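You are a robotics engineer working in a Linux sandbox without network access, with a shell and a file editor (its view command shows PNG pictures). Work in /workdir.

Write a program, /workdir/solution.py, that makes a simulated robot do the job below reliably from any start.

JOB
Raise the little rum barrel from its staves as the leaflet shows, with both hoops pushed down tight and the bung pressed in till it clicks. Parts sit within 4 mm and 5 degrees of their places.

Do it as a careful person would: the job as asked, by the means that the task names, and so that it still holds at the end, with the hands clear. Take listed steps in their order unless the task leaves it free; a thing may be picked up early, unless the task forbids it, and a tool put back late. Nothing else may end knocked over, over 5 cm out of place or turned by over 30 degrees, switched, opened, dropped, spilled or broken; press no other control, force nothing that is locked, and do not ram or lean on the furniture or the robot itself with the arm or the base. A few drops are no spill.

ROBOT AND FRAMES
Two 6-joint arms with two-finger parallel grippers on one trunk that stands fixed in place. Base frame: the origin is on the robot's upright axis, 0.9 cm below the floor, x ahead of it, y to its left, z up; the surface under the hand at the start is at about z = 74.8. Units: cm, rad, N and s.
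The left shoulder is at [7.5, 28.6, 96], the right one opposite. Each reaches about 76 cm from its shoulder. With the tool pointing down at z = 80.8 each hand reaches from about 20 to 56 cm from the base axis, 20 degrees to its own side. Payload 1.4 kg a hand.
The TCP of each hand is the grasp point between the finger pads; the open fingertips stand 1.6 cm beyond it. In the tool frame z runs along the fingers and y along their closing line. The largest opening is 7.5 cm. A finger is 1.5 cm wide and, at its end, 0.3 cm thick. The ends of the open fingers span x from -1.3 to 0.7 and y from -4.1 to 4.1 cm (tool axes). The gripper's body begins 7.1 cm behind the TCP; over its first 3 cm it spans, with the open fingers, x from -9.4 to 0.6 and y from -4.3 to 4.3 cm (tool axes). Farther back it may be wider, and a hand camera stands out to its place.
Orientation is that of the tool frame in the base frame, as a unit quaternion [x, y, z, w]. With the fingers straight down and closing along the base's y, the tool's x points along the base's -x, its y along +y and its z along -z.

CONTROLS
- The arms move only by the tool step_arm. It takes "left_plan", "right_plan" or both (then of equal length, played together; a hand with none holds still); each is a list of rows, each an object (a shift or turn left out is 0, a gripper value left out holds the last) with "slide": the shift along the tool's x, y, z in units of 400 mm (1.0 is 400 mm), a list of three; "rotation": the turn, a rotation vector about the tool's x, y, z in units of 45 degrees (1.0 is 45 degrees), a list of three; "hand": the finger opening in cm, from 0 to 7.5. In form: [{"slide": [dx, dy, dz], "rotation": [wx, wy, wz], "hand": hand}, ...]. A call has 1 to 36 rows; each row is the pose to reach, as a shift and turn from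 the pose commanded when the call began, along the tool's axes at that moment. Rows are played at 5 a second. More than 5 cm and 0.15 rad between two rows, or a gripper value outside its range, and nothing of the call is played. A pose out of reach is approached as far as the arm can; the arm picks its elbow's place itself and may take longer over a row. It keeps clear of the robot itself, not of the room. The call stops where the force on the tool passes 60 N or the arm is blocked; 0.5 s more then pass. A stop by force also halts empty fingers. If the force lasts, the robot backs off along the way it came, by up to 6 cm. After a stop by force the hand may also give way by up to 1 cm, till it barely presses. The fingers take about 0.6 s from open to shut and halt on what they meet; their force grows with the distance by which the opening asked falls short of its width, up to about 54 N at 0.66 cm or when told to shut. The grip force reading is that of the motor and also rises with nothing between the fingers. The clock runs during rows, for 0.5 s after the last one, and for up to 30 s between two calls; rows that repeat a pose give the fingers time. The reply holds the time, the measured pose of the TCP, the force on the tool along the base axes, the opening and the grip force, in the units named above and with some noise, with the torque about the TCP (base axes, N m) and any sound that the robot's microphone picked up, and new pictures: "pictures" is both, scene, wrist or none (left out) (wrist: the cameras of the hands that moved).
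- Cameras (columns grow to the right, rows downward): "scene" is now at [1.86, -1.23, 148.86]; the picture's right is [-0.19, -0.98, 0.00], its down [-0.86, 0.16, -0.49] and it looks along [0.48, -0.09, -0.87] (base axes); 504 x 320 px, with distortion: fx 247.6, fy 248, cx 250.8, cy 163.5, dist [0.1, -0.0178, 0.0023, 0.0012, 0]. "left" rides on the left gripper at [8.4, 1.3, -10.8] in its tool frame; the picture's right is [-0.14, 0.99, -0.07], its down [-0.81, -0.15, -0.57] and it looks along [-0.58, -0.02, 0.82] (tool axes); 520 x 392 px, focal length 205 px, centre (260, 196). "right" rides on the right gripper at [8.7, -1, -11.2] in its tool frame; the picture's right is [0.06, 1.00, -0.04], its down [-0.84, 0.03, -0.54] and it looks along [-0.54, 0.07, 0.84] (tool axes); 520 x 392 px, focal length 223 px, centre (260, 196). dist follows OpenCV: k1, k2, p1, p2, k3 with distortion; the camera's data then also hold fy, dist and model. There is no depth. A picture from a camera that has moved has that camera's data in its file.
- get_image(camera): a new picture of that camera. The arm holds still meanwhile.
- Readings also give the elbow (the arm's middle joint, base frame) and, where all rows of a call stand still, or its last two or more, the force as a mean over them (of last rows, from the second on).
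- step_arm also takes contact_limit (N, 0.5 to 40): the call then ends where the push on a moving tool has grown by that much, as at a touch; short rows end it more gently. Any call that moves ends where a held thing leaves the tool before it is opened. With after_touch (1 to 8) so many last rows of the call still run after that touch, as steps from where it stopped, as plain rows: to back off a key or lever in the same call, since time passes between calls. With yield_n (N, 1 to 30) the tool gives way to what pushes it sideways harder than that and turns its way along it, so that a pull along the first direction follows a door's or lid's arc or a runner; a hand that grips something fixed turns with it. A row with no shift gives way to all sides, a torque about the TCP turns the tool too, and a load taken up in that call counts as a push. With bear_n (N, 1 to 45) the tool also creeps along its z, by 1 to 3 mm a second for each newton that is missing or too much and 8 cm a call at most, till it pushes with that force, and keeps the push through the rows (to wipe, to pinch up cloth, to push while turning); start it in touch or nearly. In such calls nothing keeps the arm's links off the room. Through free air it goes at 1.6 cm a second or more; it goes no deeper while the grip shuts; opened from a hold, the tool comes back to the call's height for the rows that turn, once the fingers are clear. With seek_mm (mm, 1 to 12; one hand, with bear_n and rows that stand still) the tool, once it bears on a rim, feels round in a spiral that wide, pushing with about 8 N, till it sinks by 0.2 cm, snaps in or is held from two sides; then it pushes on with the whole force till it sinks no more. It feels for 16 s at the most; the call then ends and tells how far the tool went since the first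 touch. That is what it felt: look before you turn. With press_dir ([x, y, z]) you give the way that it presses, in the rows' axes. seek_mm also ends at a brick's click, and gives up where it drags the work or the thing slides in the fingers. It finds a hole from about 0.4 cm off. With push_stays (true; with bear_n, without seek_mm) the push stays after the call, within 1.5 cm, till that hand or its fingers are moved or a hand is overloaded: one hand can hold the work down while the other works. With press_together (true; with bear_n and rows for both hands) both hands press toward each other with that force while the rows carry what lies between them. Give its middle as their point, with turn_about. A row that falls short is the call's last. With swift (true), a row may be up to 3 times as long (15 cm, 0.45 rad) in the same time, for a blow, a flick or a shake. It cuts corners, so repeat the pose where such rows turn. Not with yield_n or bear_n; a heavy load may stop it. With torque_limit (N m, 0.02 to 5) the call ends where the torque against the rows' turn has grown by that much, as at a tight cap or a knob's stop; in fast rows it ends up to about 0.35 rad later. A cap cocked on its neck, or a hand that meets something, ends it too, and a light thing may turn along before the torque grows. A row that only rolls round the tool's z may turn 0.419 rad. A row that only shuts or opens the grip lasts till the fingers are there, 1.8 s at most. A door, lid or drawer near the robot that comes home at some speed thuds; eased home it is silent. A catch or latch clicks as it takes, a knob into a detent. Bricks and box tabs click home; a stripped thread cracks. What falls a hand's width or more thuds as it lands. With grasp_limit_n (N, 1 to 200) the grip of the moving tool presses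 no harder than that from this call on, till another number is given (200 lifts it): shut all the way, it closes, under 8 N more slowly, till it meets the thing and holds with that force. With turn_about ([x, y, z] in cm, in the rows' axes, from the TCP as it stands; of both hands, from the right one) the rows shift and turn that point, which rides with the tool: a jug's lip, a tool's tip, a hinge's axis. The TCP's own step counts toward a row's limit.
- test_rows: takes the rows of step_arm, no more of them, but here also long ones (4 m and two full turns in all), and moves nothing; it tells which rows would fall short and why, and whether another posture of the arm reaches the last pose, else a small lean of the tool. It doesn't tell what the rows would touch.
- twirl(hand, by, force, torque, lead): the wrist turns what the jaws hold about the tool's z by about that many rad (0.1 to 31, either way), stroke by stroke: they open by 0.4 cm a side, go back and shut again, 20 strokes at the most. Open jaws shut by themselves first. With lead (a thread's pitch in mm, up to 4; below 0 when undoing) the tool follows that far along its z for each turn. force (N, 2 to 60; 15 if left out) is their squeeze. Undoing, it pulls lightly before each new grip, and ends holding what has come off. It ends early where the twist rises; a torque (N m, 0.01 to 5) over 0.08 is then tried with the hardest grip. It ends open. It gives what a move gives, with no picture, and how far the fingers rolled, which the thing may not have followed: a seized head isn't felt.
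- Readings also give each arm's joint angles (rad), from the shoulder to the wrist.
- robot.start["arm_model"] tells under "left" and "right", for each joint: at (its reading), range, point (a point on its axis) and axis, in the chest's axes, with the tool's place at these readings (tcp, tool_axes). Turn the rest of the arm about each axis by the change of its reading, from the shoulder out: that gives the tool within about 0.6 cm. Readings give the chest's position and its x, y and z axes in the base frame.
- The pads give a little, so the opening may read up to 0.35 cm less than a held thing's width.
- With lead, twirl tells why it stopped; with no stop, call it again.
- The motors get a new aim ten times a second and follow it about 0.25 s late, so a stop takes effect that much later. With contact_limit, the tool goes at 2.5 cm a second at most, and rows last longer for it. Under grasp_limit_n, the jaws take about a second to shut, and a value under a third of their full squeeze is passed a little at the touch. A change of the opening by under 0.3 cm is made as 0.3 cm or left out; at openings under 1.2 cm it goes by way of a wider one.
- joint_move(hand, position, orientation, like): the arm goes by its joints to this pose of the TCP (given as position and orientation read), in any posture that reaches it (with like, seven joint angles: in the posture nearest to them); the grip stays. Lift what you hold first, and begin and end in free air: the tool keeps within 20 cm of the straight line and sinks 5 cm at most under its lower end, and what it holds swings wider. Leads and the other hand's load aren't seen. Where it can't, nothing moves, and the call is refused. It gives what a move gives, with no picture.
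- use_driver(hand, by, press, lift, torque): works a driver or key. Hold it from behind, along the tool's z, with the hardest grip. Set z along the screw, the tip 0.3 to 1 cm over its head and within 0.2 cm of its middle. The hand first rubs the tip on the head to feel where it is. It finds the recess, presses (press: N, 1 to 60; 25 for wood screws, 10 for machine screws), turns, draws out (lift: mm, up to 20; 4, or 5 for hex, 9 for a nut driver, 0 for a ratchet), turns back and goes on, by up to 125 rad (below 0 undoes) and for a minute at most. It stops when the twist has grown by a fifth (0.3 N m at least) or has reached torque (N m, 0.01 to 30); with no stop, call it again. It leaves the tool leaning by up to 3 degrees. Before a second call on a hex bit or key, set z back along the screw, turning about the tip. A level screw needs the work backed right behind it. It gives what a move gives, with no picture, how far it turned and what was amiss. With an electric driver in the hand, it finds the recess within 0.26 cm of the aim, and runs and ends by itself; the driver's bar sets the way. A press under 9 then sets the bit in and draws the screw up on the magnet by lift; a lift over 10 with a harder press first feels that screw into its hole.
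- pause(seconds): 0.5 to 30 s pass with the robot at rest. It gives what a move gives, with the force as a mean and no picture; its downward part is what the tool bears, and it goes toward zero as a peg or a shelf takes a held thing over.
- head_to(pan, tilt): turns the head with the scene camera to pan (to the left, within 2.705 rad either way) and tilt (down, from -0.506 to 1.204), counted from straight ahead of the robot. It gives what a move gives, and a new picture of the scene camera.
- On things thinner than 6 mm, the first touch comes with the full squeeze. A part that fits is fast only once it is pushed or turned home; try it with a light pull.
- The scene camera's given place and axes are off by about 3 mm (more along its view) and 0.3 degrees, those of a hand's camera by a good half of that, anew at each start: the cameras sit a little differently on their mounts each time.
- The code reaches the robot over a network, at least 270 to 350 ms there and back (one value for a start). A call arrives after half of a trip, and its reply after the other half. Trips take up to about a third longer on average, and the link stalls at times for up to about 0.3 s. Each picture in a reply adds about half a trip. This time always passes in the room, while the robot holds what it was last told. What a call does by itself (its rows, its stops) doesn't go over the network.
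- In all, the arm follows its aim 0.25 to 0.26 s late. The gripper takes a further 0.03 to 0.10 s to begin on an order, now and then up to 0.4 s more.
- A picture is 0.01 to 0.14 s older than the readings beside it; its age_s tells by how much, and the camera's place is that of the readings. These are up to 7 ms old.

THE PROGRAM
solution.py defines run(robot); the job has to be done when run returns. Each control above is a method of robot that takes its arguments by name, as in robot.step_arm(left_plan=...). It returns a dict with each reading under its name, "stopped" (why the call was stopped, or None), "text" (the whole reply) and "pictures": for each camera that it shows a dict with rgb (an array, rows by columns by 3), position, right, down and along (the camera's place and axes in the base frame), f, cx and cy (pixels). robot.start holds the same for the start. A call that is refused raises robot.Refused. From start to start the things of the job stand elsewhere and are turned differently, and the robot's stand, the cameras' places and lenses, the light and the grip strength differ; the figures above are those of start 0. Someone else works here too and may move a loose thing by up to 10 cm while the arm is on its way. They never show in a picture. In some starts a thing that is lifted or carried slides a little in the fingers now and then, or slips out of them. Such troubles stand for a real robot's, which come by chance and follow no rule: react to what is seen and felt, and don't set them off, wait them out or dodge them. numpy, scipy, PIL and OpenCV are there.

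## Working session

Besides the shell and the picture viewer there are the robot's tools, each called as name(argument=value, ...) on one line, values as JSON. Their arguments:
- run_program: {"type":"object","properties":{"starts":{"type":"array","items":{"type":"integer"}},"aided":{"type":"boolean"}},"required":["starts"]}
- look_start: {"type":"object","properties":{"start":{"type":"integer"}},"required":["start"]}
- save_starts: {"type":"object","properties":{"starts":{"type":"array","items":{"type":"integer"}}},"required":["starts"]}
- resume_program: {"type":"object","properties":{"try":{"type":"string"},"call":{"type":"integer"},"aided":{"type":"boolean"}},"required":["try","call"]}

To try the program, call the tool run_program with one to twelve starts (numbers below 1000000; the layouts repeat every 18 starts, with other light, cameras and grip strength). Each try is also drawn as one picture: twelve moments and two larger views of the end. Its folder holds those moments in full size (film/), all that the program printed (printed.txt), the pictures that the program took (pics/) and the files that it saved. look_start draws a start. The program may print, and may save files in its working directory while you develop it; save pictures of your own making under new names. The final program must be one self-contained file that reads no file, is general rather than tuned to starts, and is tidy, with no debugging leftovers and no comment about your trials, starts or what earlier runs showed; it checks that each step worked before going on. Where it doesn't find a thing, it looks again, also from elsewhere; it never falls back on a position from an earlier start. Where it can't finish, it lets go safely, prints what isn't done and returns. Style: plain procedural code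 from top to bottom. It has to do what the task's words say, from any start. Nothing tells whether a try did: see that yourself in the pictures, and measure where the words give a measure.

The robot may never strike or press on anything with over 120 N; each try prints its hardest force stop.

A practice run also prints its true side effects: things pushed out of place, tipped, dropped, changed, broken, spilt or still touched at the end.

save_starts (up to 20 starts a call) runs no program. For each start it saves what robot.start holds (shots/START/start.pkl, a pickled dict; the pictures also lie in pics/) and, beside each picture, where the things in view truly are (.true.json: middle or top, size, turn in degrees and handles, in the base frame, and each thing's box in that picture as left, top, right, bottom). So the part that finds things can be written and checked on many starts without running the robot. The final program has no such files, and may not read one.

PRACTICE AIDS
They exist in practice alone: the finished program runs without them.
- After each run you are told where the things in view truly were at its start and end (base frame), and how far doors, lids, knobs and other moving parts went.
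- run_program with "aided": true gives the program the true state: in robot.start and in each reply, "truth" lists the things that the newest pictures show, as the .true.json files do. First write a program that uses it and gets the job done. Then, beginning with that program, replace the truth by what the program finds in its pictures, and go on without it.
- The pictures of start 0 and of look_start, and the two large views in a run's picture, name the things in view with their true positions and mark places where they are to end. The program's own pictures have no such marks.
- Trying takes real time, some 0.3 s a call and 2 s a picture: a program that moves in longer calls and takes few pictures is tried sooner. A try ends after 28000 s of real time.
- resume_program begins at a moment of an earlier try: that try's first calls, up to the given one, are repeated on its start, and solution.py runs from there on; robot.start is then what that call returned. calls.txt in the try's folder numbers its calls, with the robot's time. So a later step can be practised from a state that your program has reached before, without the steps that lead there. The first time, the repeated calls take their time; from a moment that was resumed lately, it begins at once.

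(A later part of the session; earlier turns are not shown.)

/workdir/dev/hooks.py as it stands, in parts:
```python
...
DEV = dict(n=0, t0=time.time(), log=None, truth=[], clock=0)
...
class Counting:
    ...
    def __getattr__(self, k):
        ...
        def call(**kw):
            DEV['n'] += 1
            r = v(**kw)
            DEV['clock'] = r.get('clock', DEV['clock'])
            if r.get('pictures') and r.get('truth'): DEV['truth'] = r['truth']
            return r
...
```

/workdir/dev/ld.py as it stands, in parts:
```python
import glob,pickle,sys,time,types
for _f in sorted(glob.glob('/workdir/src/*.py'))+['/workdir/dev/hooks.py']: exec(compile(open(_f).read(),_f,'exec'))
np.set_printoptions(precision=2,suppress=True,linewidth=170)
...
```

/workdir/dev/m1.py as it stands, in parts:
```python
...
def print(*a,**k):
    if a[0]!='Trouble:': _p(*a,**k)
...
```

View /workdir/pics/m.png

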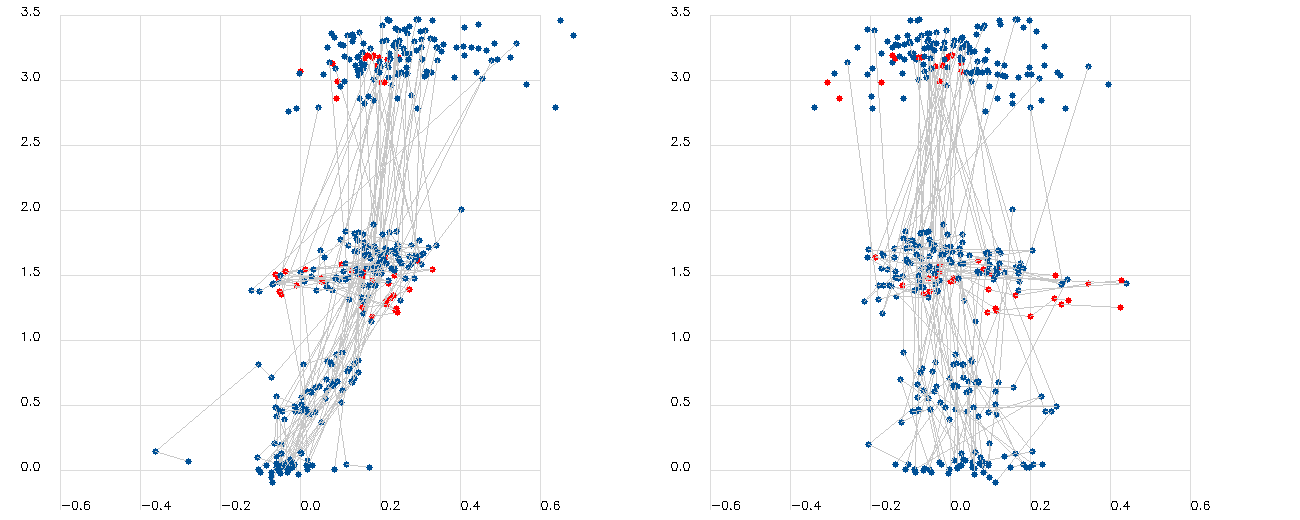

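```bash
cd /workdir && cat > dev/hp.sh <<'E'
for d in /workdir/runs/$1*; do echo; echo "== $d"; grep -E "off seat|TROU|SNAP step (w|h|sm|b)|SNAP laid| press " $d/log.txt | sed -n '/SNAP step wide/,$p' | python3 -c "
import sys,re,numpy as np
last=None;o=[]
for l in sys.stdin:
    a=l.split(); v=[float(x) for x in re.findall(r'-?\d+\.\d*',l)]
    if 'off seat' in l:
        s='%.2f/%.0f'%(v[0],np.hypot(v[3],v[4]))+('' if v[5]>.6 else '?%d'%(100*v[5]))
        if s!=last: o.append(s)
        last=s
    elif a[1]=='press': o.append(a[0]+('L' if 'left' in l else 'R')+'%d'%np.degrees(np.arctan2(v[1],v[0])))
    elif 'SNAP step' in l: o.append('\n'+a[0]+' '+a[3])
    elif 'laid' in l: o.append('laid')
    else: o.append('TROUBLE')
print(' '.join(o))" | cut -c1-${2:-330}; done
E
sh dev/hp.sh 039_start2[4789]
```

```text
== /workdir/runs/039_start24

1136 wide -13.29/0?0 TROUBLE 
1178 wide TROUBLE 
1207 wide 4.31/1 laid 0.83/5 1278R149 0.85/5?22 0.21/2 1304R-44 0.04/1 -0.00/1 1335L-149 -0.05/0 -0.02/1 
1364 head -16.88/0 1.85/9 0.78/9?59 0.55/6 0.24/2 0.09/0 0.10/0 0.04/0 
1421 small -17.08/1?0 1.09/0 laid 1.02/0 1470R148 1.04/1 -0.07/1?50 1498R-60 -0.08/1?48 -0.15/3?47 1528L88 -0.15/2?31 TROUBLE 
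1557 small 0.33/19 1622R-60 0.31/19 0.22/18 1646L44 0.23/17 0.23/18 1672R-74 0.19/18 0.15/16 1701R-60 0.18/16 1730L58 0.19/16 1756R-74 0.21/16 0.19/16 1782R-60 0.20/16 0.19/16 1814L58 0.21/16 0.20/16 1840R-74 1866R-60 0.21/16 TROUBLE 
1898 small 0.24/16 1939R-60 0.25/16 0.21/16 1966L43 0.19/16 0.20/18 1995R-75 0.19/16 2024R-60 0.21/16 0.22/16 2053L58 0.23/20 2075R-75 0.22/20 0.16/16 2107R-60 0.16/17 0.13/16 2139L58 0.15/16 0.18/17 2165R-75 0.21/17 0.17/16 2191R-60 TROUBLE 
2217 small 2221R-60 0.16/16 2248L43 0.14/16 0.19/19 2271R-75 0.18/19 0.17/17 2300R-60 0.19/17 0.14/16 2326L58 0.15/16 0.18/17 2358R-75 0.20/17 0.16/16 2384R-60 0.16/17 0.14/16 2416L58 0.15/16 0.14/17 2442R-75 0.18/17 0.17/16 2474R-61 TROUBLE 
2506 small 0.22/16 2550R-61 0.20/16 2577L42 0.18/17 0.26/19 2606R-76 0.22/19 0.20/17 2635R-61 0.21/17 0.17/17 2664L58 0.18/17 0.21/17 2696R-76 0.19/17 0.16/16 2728R-61 0.16/17 0.15/16 2760L57 0.16/16 0.16/17 2786R-76 0.17/17 0.15/16 2818R-61 0.16/17 TROUBLE

== /workdir/runs/039_start27

953 wide -12.71/1?0 4.19/0 laid 1.54/8 1005L72 1.32/8 1.46/8 1034L87 1.38/9 1.30/9 1063L-121 1.28/8 1.31/12 1087L72 1.24/11 1.13/11 1111L72 1.15/11 1.11/11 1143L-121 1.14/11 1.08/10 1176L72 1.15/11 1.14/11 1209L72 1.15/11 1241L-106 1.19/11 1.11/10 1270L72 1.17/12 TROUBLE 
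1297 wide 0.20/1 1301L102 0.06/0 0.29/3 1328R-47 0.02/1 0.31/1 1355L-151 0.07/1 -0.30/1 
1381 head -16.21/0 1.79/8 0.64/9 0.46/7 0.15/2 0.03/0 0.06/0 0.02/0 
1436 small -16.20/0?0 TROUBLE 
1443 small -16.40/0 1.22/0 laid 0.85/1 1548L-150 -0.05/1 1578L87 -0.02/1 -0.14/1 1602L-106 -0.06/0 -0.15/2 
1632 bung -17.19/1 1.11/0?57 0.01/3?57 0.20/3 1690L72 0.19/2?59 -0.01/1

== /workdir/runs/039_start28

1317 wide -13.00/0?0 4.45/0 laid 3.32/2 1361R126 3.31/2 2.79/5 1390R157 2.83/5 2.79/5 1413R-84 2.78/5 1.70/16 1440R112 1.87/15 1.77/15 1470R112 1.75/15 1502R127 1.77/14 1.77/15 1528R112 1.75/15 1560R127 1.77/15 1.75/15 1586R112 1.74/15 1618R127 TROUBLE 
1644 wide 1648R127 1.75/15 1.73/15 1669R112 1.72/15 1692R127 1.71/15 1721R112 1.73/15 1747R126 1.72/15 1773R112 1.71/15 1799R126 1.73/15 1.71/15 1825R112 1.73/15 1857R126 1.72/15 1883R126 TROUBLE 
1909 wide 1.68/15 1953R126 1.65/14 1974R126 1.66/14 1997R112 1.67/14 1.65/15 2020R126 1.64/14 1.55/15 2043R126 1.58/15 2069R112 1.62/15 1.65/15 2101R126 1.64/14 1.58/15 2127R126 1.60/15 1.65/14 2153R94 1.63/14 2185R126 1.65/14 TROUBLE 
2217 wide 1.63/14 2221R126 1.64/14 1.61/14 2248R126 1.62/14 1.61/14 2277R111 1.65/14 2306R126 1.64/14 1.62/14 2335R126 1.63/14 1.64/14 2361R111 1.65/14 1.64/14 2387R126 1.62/14 2419R126 1.63/14 1.62/14 2445R111 1.64/15 1.65/14 2471R126 1.64/14 TROUBLE 
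2500 wide 2544R126 1.63/14 2565R126 1.64/14 1.63/14 2588R111 1.65/14 1.64/14 2617R126 1.62/14 2640R126 1.63/14 1.64/14 2666R94 1.60/14 2692R126 1.63/14 1.62/14 2718R126 2744R126 1.64/14 1.61/14 2770R94 1.65/14 TROUBLE

== /workdir/runs/039_start29

1130 wide -13.04/0?0 4.54/1 laid 1.61/5 1180R153 1.52/5 0.35/4 1206R-39 0.13/4 -0.19/1 1236R-99 -0.13/1 0.02/1 
1260 head -16.38/0 TROUBLE 
1336 head -16.32/0 TROUBLE 
1407 head -16.35/0 TROUBLE 
1522 head TROUBLE 
1591 head TROUBLE
```

```bash
cd /workdir && awk '$1>=1413 && $1<=1470' runs/039_start28*/log.txt | grep -E "tip|press|steer|off seat" | cut -c1-110 | awk '{printf "%s; ", $0} END {print ""}' | sed 's/  */ /g' | cut -c1-1800; python3 dev/lk.py 39_28 3 1 1440 1470l; cp pics/m.png /tmp/a.png; python3 dev/lk.py 39_24 3 1 1528l 1557; python3 -c "
import cv2,numpy as np
cv2.imwrite('/workdir/pics/m.png',np.vstack([cv2.imread('/tmp/a.png'),cv2.imread('/workdir/pics/m.png')]))"
```

```text
1413 SNAP pressed real 2228 s, clock 2510, cpu 150, size 0.995; 1413 off seat wide hoop 2.79 [-0.33 -0.39] [-2.81 -3.95] 0.88; 1413 press wide hoop right [ 0.1 -0.99 0. ] [ 0.15 0.01 -0.99]; 1425 steer right miss 0.28 [ 0. -0.05 0.28] [ 0.08 -0.01 0.09]; 1428 steer right miss 0.15 [-0.01 -0.11 0.1 ] [ 0.31 -0.04 -0.05]; 1430 tip 2 6.66 2.18; 1431 tip 4 6.62 2.11; 1432 tip 6 6.69 1.86; 1433 tip 9 6.92 0.67; 1434 tip 13 7.06 -0.20; 1435 tip 19 7.11 -0.55; 1436 tip 25 7.18 -1.15; 1438 off seat wide hoop 2.78 [-0.29 -0.42] [-2.55 -3.94] 0.92; 1440 SNAP pressed real 2295 s, clock 2565, cpu 152, size 0.996; 1440 off seat wide hoop 1.70 [-0.17 0.02] [-15.93 -0.25] 0.81; 1440 press wide hoop right [-0.38 0.93 -0. ] [ 0.14 0.05 -0.99]; 1452 steer right miss 0.20 [-0.11 -0.06 0.15] [-0.18 -0.02 -0.22]; 1455 steer right miss 0.23 [-0.02 0.04 0.23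] [-0.27 0.05 -0.14]; 1458 steer right miss 0.24 [-0.01 0.05 0.24] [-0.29 0.06 -0.12]; 1460 tip 2 5.29 3.47; 1461 tip 4 5.21 3.37; 1462 tip 6 5.29 3.32; 1463 tip 9 5.35 3.16; 1464 tip 13 5.36 3.01; 1465 tip 19 5.35 2.91; 1466 tip 25 5.31 2.61; 1468 off seat wide hoop 1.87 [-0.15 -0.02] [-15.38 1.16] 0.86; 1470 SNAP pressed real 2359 s, clock 2621, cpu 154, size 0.995; 1470 off seat wide hoop 1.77 [-0.13 -0.02] [-14.58 0.98] 0.89; 1470 press wide hoop right [-0.38 0.92 -0. ] [ 0.14 0.05 -0.99]; Traceback (most recent call last):
  File "/workdir/dev/lk.py", line 15, in <module>
    a,_,crop=a.partition(':'); n=int(a.rstrip('lr-')); w,V=load_look(D,n)
                                                           ~~~~~~~~~^^^^^
  File "/workdir/dev/lk.py", line 7, in load_look
    rgb=cv2.imread(F[calls.index(v['call'])-len(calls)])[...,::-1]
                     ~~~~~~~~~~~^^^^^^^^^^^
ValueError: 1440 is not in list
Traceback (most recent call last):
  File "<string>", line 3, in <module>
    cv2.imwrite('/workdir/pics/m.png',np.vstack([cv2.imread('/tmp/a.png'),cv2.imread('/workdir/pics/m.png')]))
                                      ~~~~~~~~~^^^^^^^^^^^^^^^^^^^^^^^^^^^^^^^^^^^^^^^^^^^^^^^^^^^^^^^^^^^^^^
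ValueError: all the input array dimensions except for the concatenation axis must match exactly, but along dimension 1, the array at index 0 has size 1300 and the array at index 1 has size 1560
```

View /workdir/pics/m.png

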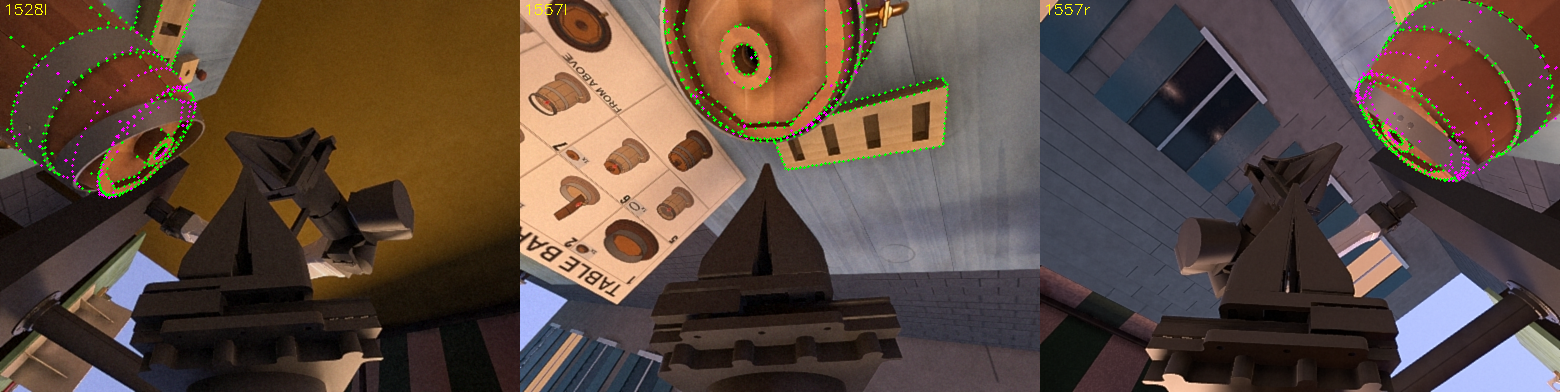

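```bash
cd /workdir && sed -i "s/calls.index(v\['call'\])/calls.index(v['call']-int(os.environ.get('K',0)))/" dev/lk.py && python3 - <<'E'
s=open('/workdir/dev/hooks.py').read()
s=s.replace("""            DEV['n'] += 1
            r = v(**kw)
""","""            r = v(**kw)
            DEV['n'] += 1
""")
open('/workdir/dev/hooks.py','w').write(s)
E
awk '$1>=1361 && $1<=1412' runs/039_start28*/log.txt | grep -E "tip" | cut -c5-110 | awk '{printf "%s; ", $0} END {print ""}' | sed 's/  */ /g; s/tip //g'; awk '$1>=1005 && $1<=1297' runs/039_start27*/log.txt | grep -E "tip (2|25|38) |press w" | cut -c5-70 | awk '{printf "%s; ", $0} END {print ""}' | sed 's/  */ /g; s/tip //g; s/press wide hoop//g'; K=1 python3 dev/lk.py 39_28 3 1 1390l 1458
```

```text
 2 5.77 3.36; 4 5.81 3.34; 6 5.83 3.17; 9 5.80 3.07; 13 5.75 3.01; 19 5.77 2.91; 25 5.77 2.61; 2 5.74 3.35; 4 5.80 3.29; 6 5.75 3.28; 9 5.80 3.17; 13 5.70 3.06; 19 5.82 2.94; 25 5.94 2.37; 
  left [ 0.3 0.96 -0. ] [ 0.14 -0.05 -0.99]; 2 5.66 3.22; 25 5.73 2.38;  left [ 0.04 1. -0. ] [ 0.15 -0.01 -0.99]; 2 5.55 3.18; 25 5.74 2.38;  left [-0.52 -0.86 0. ] [ 0.13 -0.08 -0.99]; 2 6.57 -0.07; 25 6.74 -1.08;  left [ 0.3 0.95 -0. ] [ 0.14 -0.05 -0.99]; 2 5.49 3.13; 25 5.54 2.18;  left [0.3 0.95 0. ] [ 0.14 -0.04 -0.99]; 2 5.60 3.12; 38 5.74 1.60;  left [-0.52 -0.86 0. ] [ 0.12 -0.08 -0.99]; 2 6.40 -0.16; 38 6.79 -1.87;  left [ 0.3 0.95 -0. ] [ 0.14 -0.05 -0.99]; 2 5.82 3.17; 38 5.77 1.56;  left [ 0.3 0.95 -0. ] [ 0.14 -0.05 -0.99]; 2 5.61 3.17; 38 5.72 1.59;  left [-0.28 -0.96 0. ] [ 0.14 -0.04 -0.99]; 2 6.60 -0.18;  left [ 0.3 0.95 -0. ] [ 0.14 -0.05 -0.99]; 2 5.92 1.79; 38 6.65 -1.79; 
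```

View /workdir/pics/m.png

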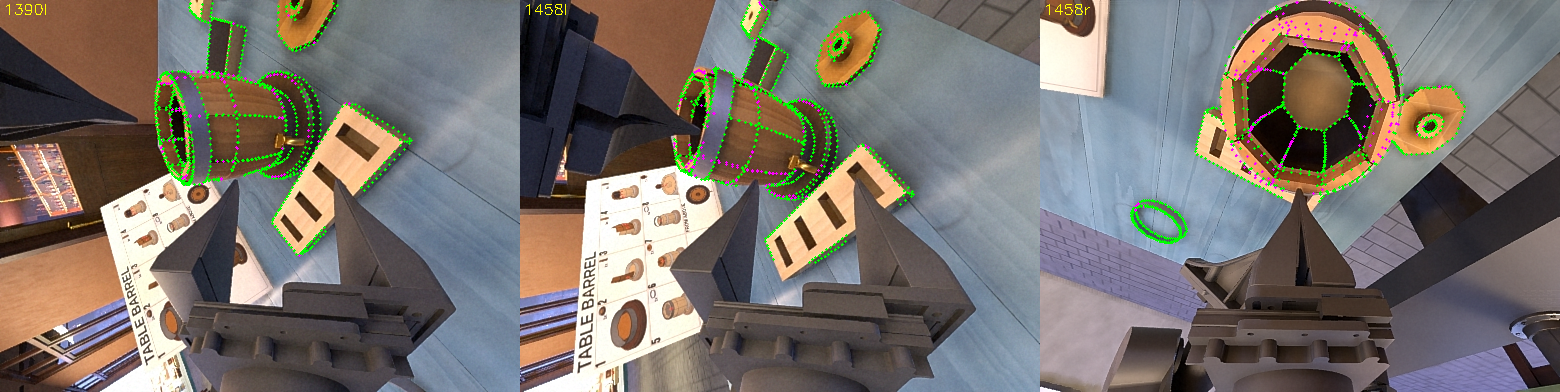

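```bash
cd /workdir && grep -n -A2 "^FINGER_SECTIONS\|^STAVE_SECTIONS" src/2_shapes.py | cut -c1-220; grep -n "^FINGERTIP" src/*.py; awk '$1>=1470 && $1<=1498' runs/039_start24*/log.txt | grep -E "tip|press " | cut -c5-90 | awk '{printf "%s; ", $0} END {print ""}' | sed 's/  */ /g; s/tip //g'; awk '$1>=1548 && $1<=1722' runs/039_start27*/log.txt | grep -E "tip|press |snap" | cut -c5-90 | awk '{printf "%s; ", $0} END {print ""}' | sed 's/  */ /g; s/tip //g'; awk '$1>=1660 && $1<=1690' runs/039_start27*/log.txt | grep -v " look"| cut -c1-150
```

```text
76:STAVE_SECTIONS = np.array([[-7.86, 4.31, 5.5], [-6.67, 4.31, 5.77], [-5.2, 4.75, 6.05], [-3.5, 5.07, 6.31],
77-                           [-1.8, 5.23, 6.49], [0, 5.27, 6.58], [1.4, 5.21, 6.58], [2.76, 5.08, 6.5], [2.76, 5.08, 6.37],
78-                           [4.6, 4.73, 6.16], [6.28, 4.21, 5.86], [6.28, 4.55, 5.86], [7.86, 4.55, 5.48]])
--
121:FINGER_SECTIONS = np.array([[-6.4, -6.0, 0.9, 2.4], [-4.6, -4.7, 0.8, 2.15], [-1.3, -2.6, 0.7, 0.7],
122-                            [0.0, -1.75, 0.7, 0.45], [1.6, -0.6, 0.55, 0.2]])   # z, back x, front x, thickness
123-FINGERTIP = 1.6
src/2_shapes.py:123:FINGERTIP = 1.6
 press small hoop right [-0.85 0.53 0. ] [ 0.15 0.25 -0.96]; 2 6.02 0.93; 4 6.03 0.89; 6 5.99 0.78; 9 6.25 -0.16; 13 6.64 -1.70; press small hoop right [ 0.5 -0.87 0. ] [ 0.26 0.15 -0.96]; 
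 press small hoop left [-0.87 -0.49 0. ] [ 0.07 -0.13 -0.99]; 2 5.85 0.42; 4 5.89 -0.04; 6 5.83 -0.16; 9 5.87 -0.24; 13 5.87 -0.36; 19 5.99 -0.49; 25 6.13 -1.02; press small hoop left [0.04 1. 0. ] [ 0.15 -0. -0.99]; 2 5.88 -0.11; 4 5.88 -0.11; 6 5.92 -0.16; 9 5.92 -0.23; 13 5.94 -0.33; 19 5.98 -0.58; 25 5.99 -1.03; press small hoop left [-0.28 -0.96 -0. ] [ 0.28 -0.08 -0.96]; 2 5.84 0.05; 4 5.80 -0.06; 6 5.81 -0.16; 9 5.81 -0.25; 13 5.79 -0.38; 19 5.80 -0.55; 25 5.72 -0.90; press bung left [ 0.3 0.95 -0. ] [ 0.28 -0.09 -0.96]; 2 0.07 0.28; 4 0.07 0.16; 6 0.06 0.05; 9 0.13 -0.04; 12 0.12 -0.16; . l [47.58 10.19 95.99] op 0.00 F [-4 1 15] e [-2 10 -5 12 4 -2] heard: snap; 18 0.18 -0.51; 24 0.41 -0.91; 30 0.29 -1.47; 36 0.18 -1.67; 42 0.24 -1.75; 48 0.47 -1.86; 
1660      . l [47.42 10.42 96.43] op 2.38 F [-4  3 -2] e [ 0 -4 12 -5  0  1]
1662   steer left miss 0.26 [ 0.01 -0.18 -0.17] [-0.41 -0.01  0.02]
1663      . l [47.61 10.31 96.66] op 2.38 F [-4  2 -2] e [ 0  3 -6  4  0  1]
1665   steer left miss 0.10 [0.03 0.07 0.05] [-0.09 -0.43 -0.09]
1666      . l [47.71 10.31 96.31] op 2.38 F [ 4 -1  1] e [  2   8 -14   6   0   2]
1668   steer left miss 0.24 [-0.12  0.19  0.09] [ 0.11 -0.02 -0.07]
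1669      . l [47.66 10.24 96.26] op 2.38 F [ 4 -2  2] e [  1   9 -14   7   1   1]
1671   steer left miss 0.18 [-0.05  0.16  0.03] [ 0.09  0.51 -0.18]
1672      . l [47.54 10.37 96.06] op 2.38 F [ 3 -1  4] e [-4  4  3 -3 -7  2]
1674   off seat bung 1.11 [-0.01 -0.1 ] [ 0.21 -0.09] 0.58
1674   off seat bung 1.11 [-0.01 -0.1 ] [ 0.21 -0.09] 0.58
1674 SNAP bung in real 3530 s, clock 3038, cpu 159, size 0.985
1675      . l [47.41 10.41 95.85] op 2.38 F [0 1 5] e [ 2  3  4  2  9 -2]
1676      . l [47.31 10.43 95.3 ] op 2.38 F [ 1  1 11] e [-1  6 10 -2  0  3]
1677      . l [47.21 10.46 95.01] op 2.38 F [ 1  0 16] e [ 0 -4 14 -1 -1 -2]
1678      . l [47.12 10.52 94.66] op 2.38 F [-2  1 22] e [ 0  5 -1 21  2  3]
1679      . l [47.01 10.53 94.13] op 2.38 F [-1  2 22] e [ 1  0 14  8  2 -1]
1680      . l [46.99 10.54 93.95] op 2.38 F [-2  1 25] e [-2 -5  6 18  2  0]
1681      . l [47.06 10.49 93.73] op 2.38 F [-2  2 30] e [-3  0 10  9 -1 -1]
1682      . l [47.1  10.42 93.59] op 2.38 F [-4  2 35] e [-3 -3 20 -6 -4  1]
1683      . l [47.21 10.38 93.52] op 2.38 F [-5  2 38] e [ -4  -3  25 -16  -4   3]
1684      . l [47.36 10.3  93.47] op 2.38 F [-8  3 42] e [ -3  -3  30 -30  -5   3]
1685      . l [47.54 10.24 93.39] op 2.38 F [-10   4  47] e [ -5  -1  33 -42  -6   4]
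1687      . l [47.7  10.19 95.26] op 3.08 F [0 0 0] e [ -5 -35  17 -27  -7   2]
1688      . l [45.97 11.21 97.97] op 3.08 F [ 0  0 -2] e [-2  5 -1  6 -4 -2]
1688   off seat bung 0.01 [-0.41 -0.25] [2.3  1.16] 0.58
1690   inspect 21 0.64 0.70 [-0.01  0.01 -0.   -0.32  0.14  0.21]
1690   off seat bung 0.20 [-0.11 -0.04] [2.55 0.32] 0.71
1690 press bung left [ 0.3   0.95 -0.  ] [ 0.28 -0.09 -0.96]
```

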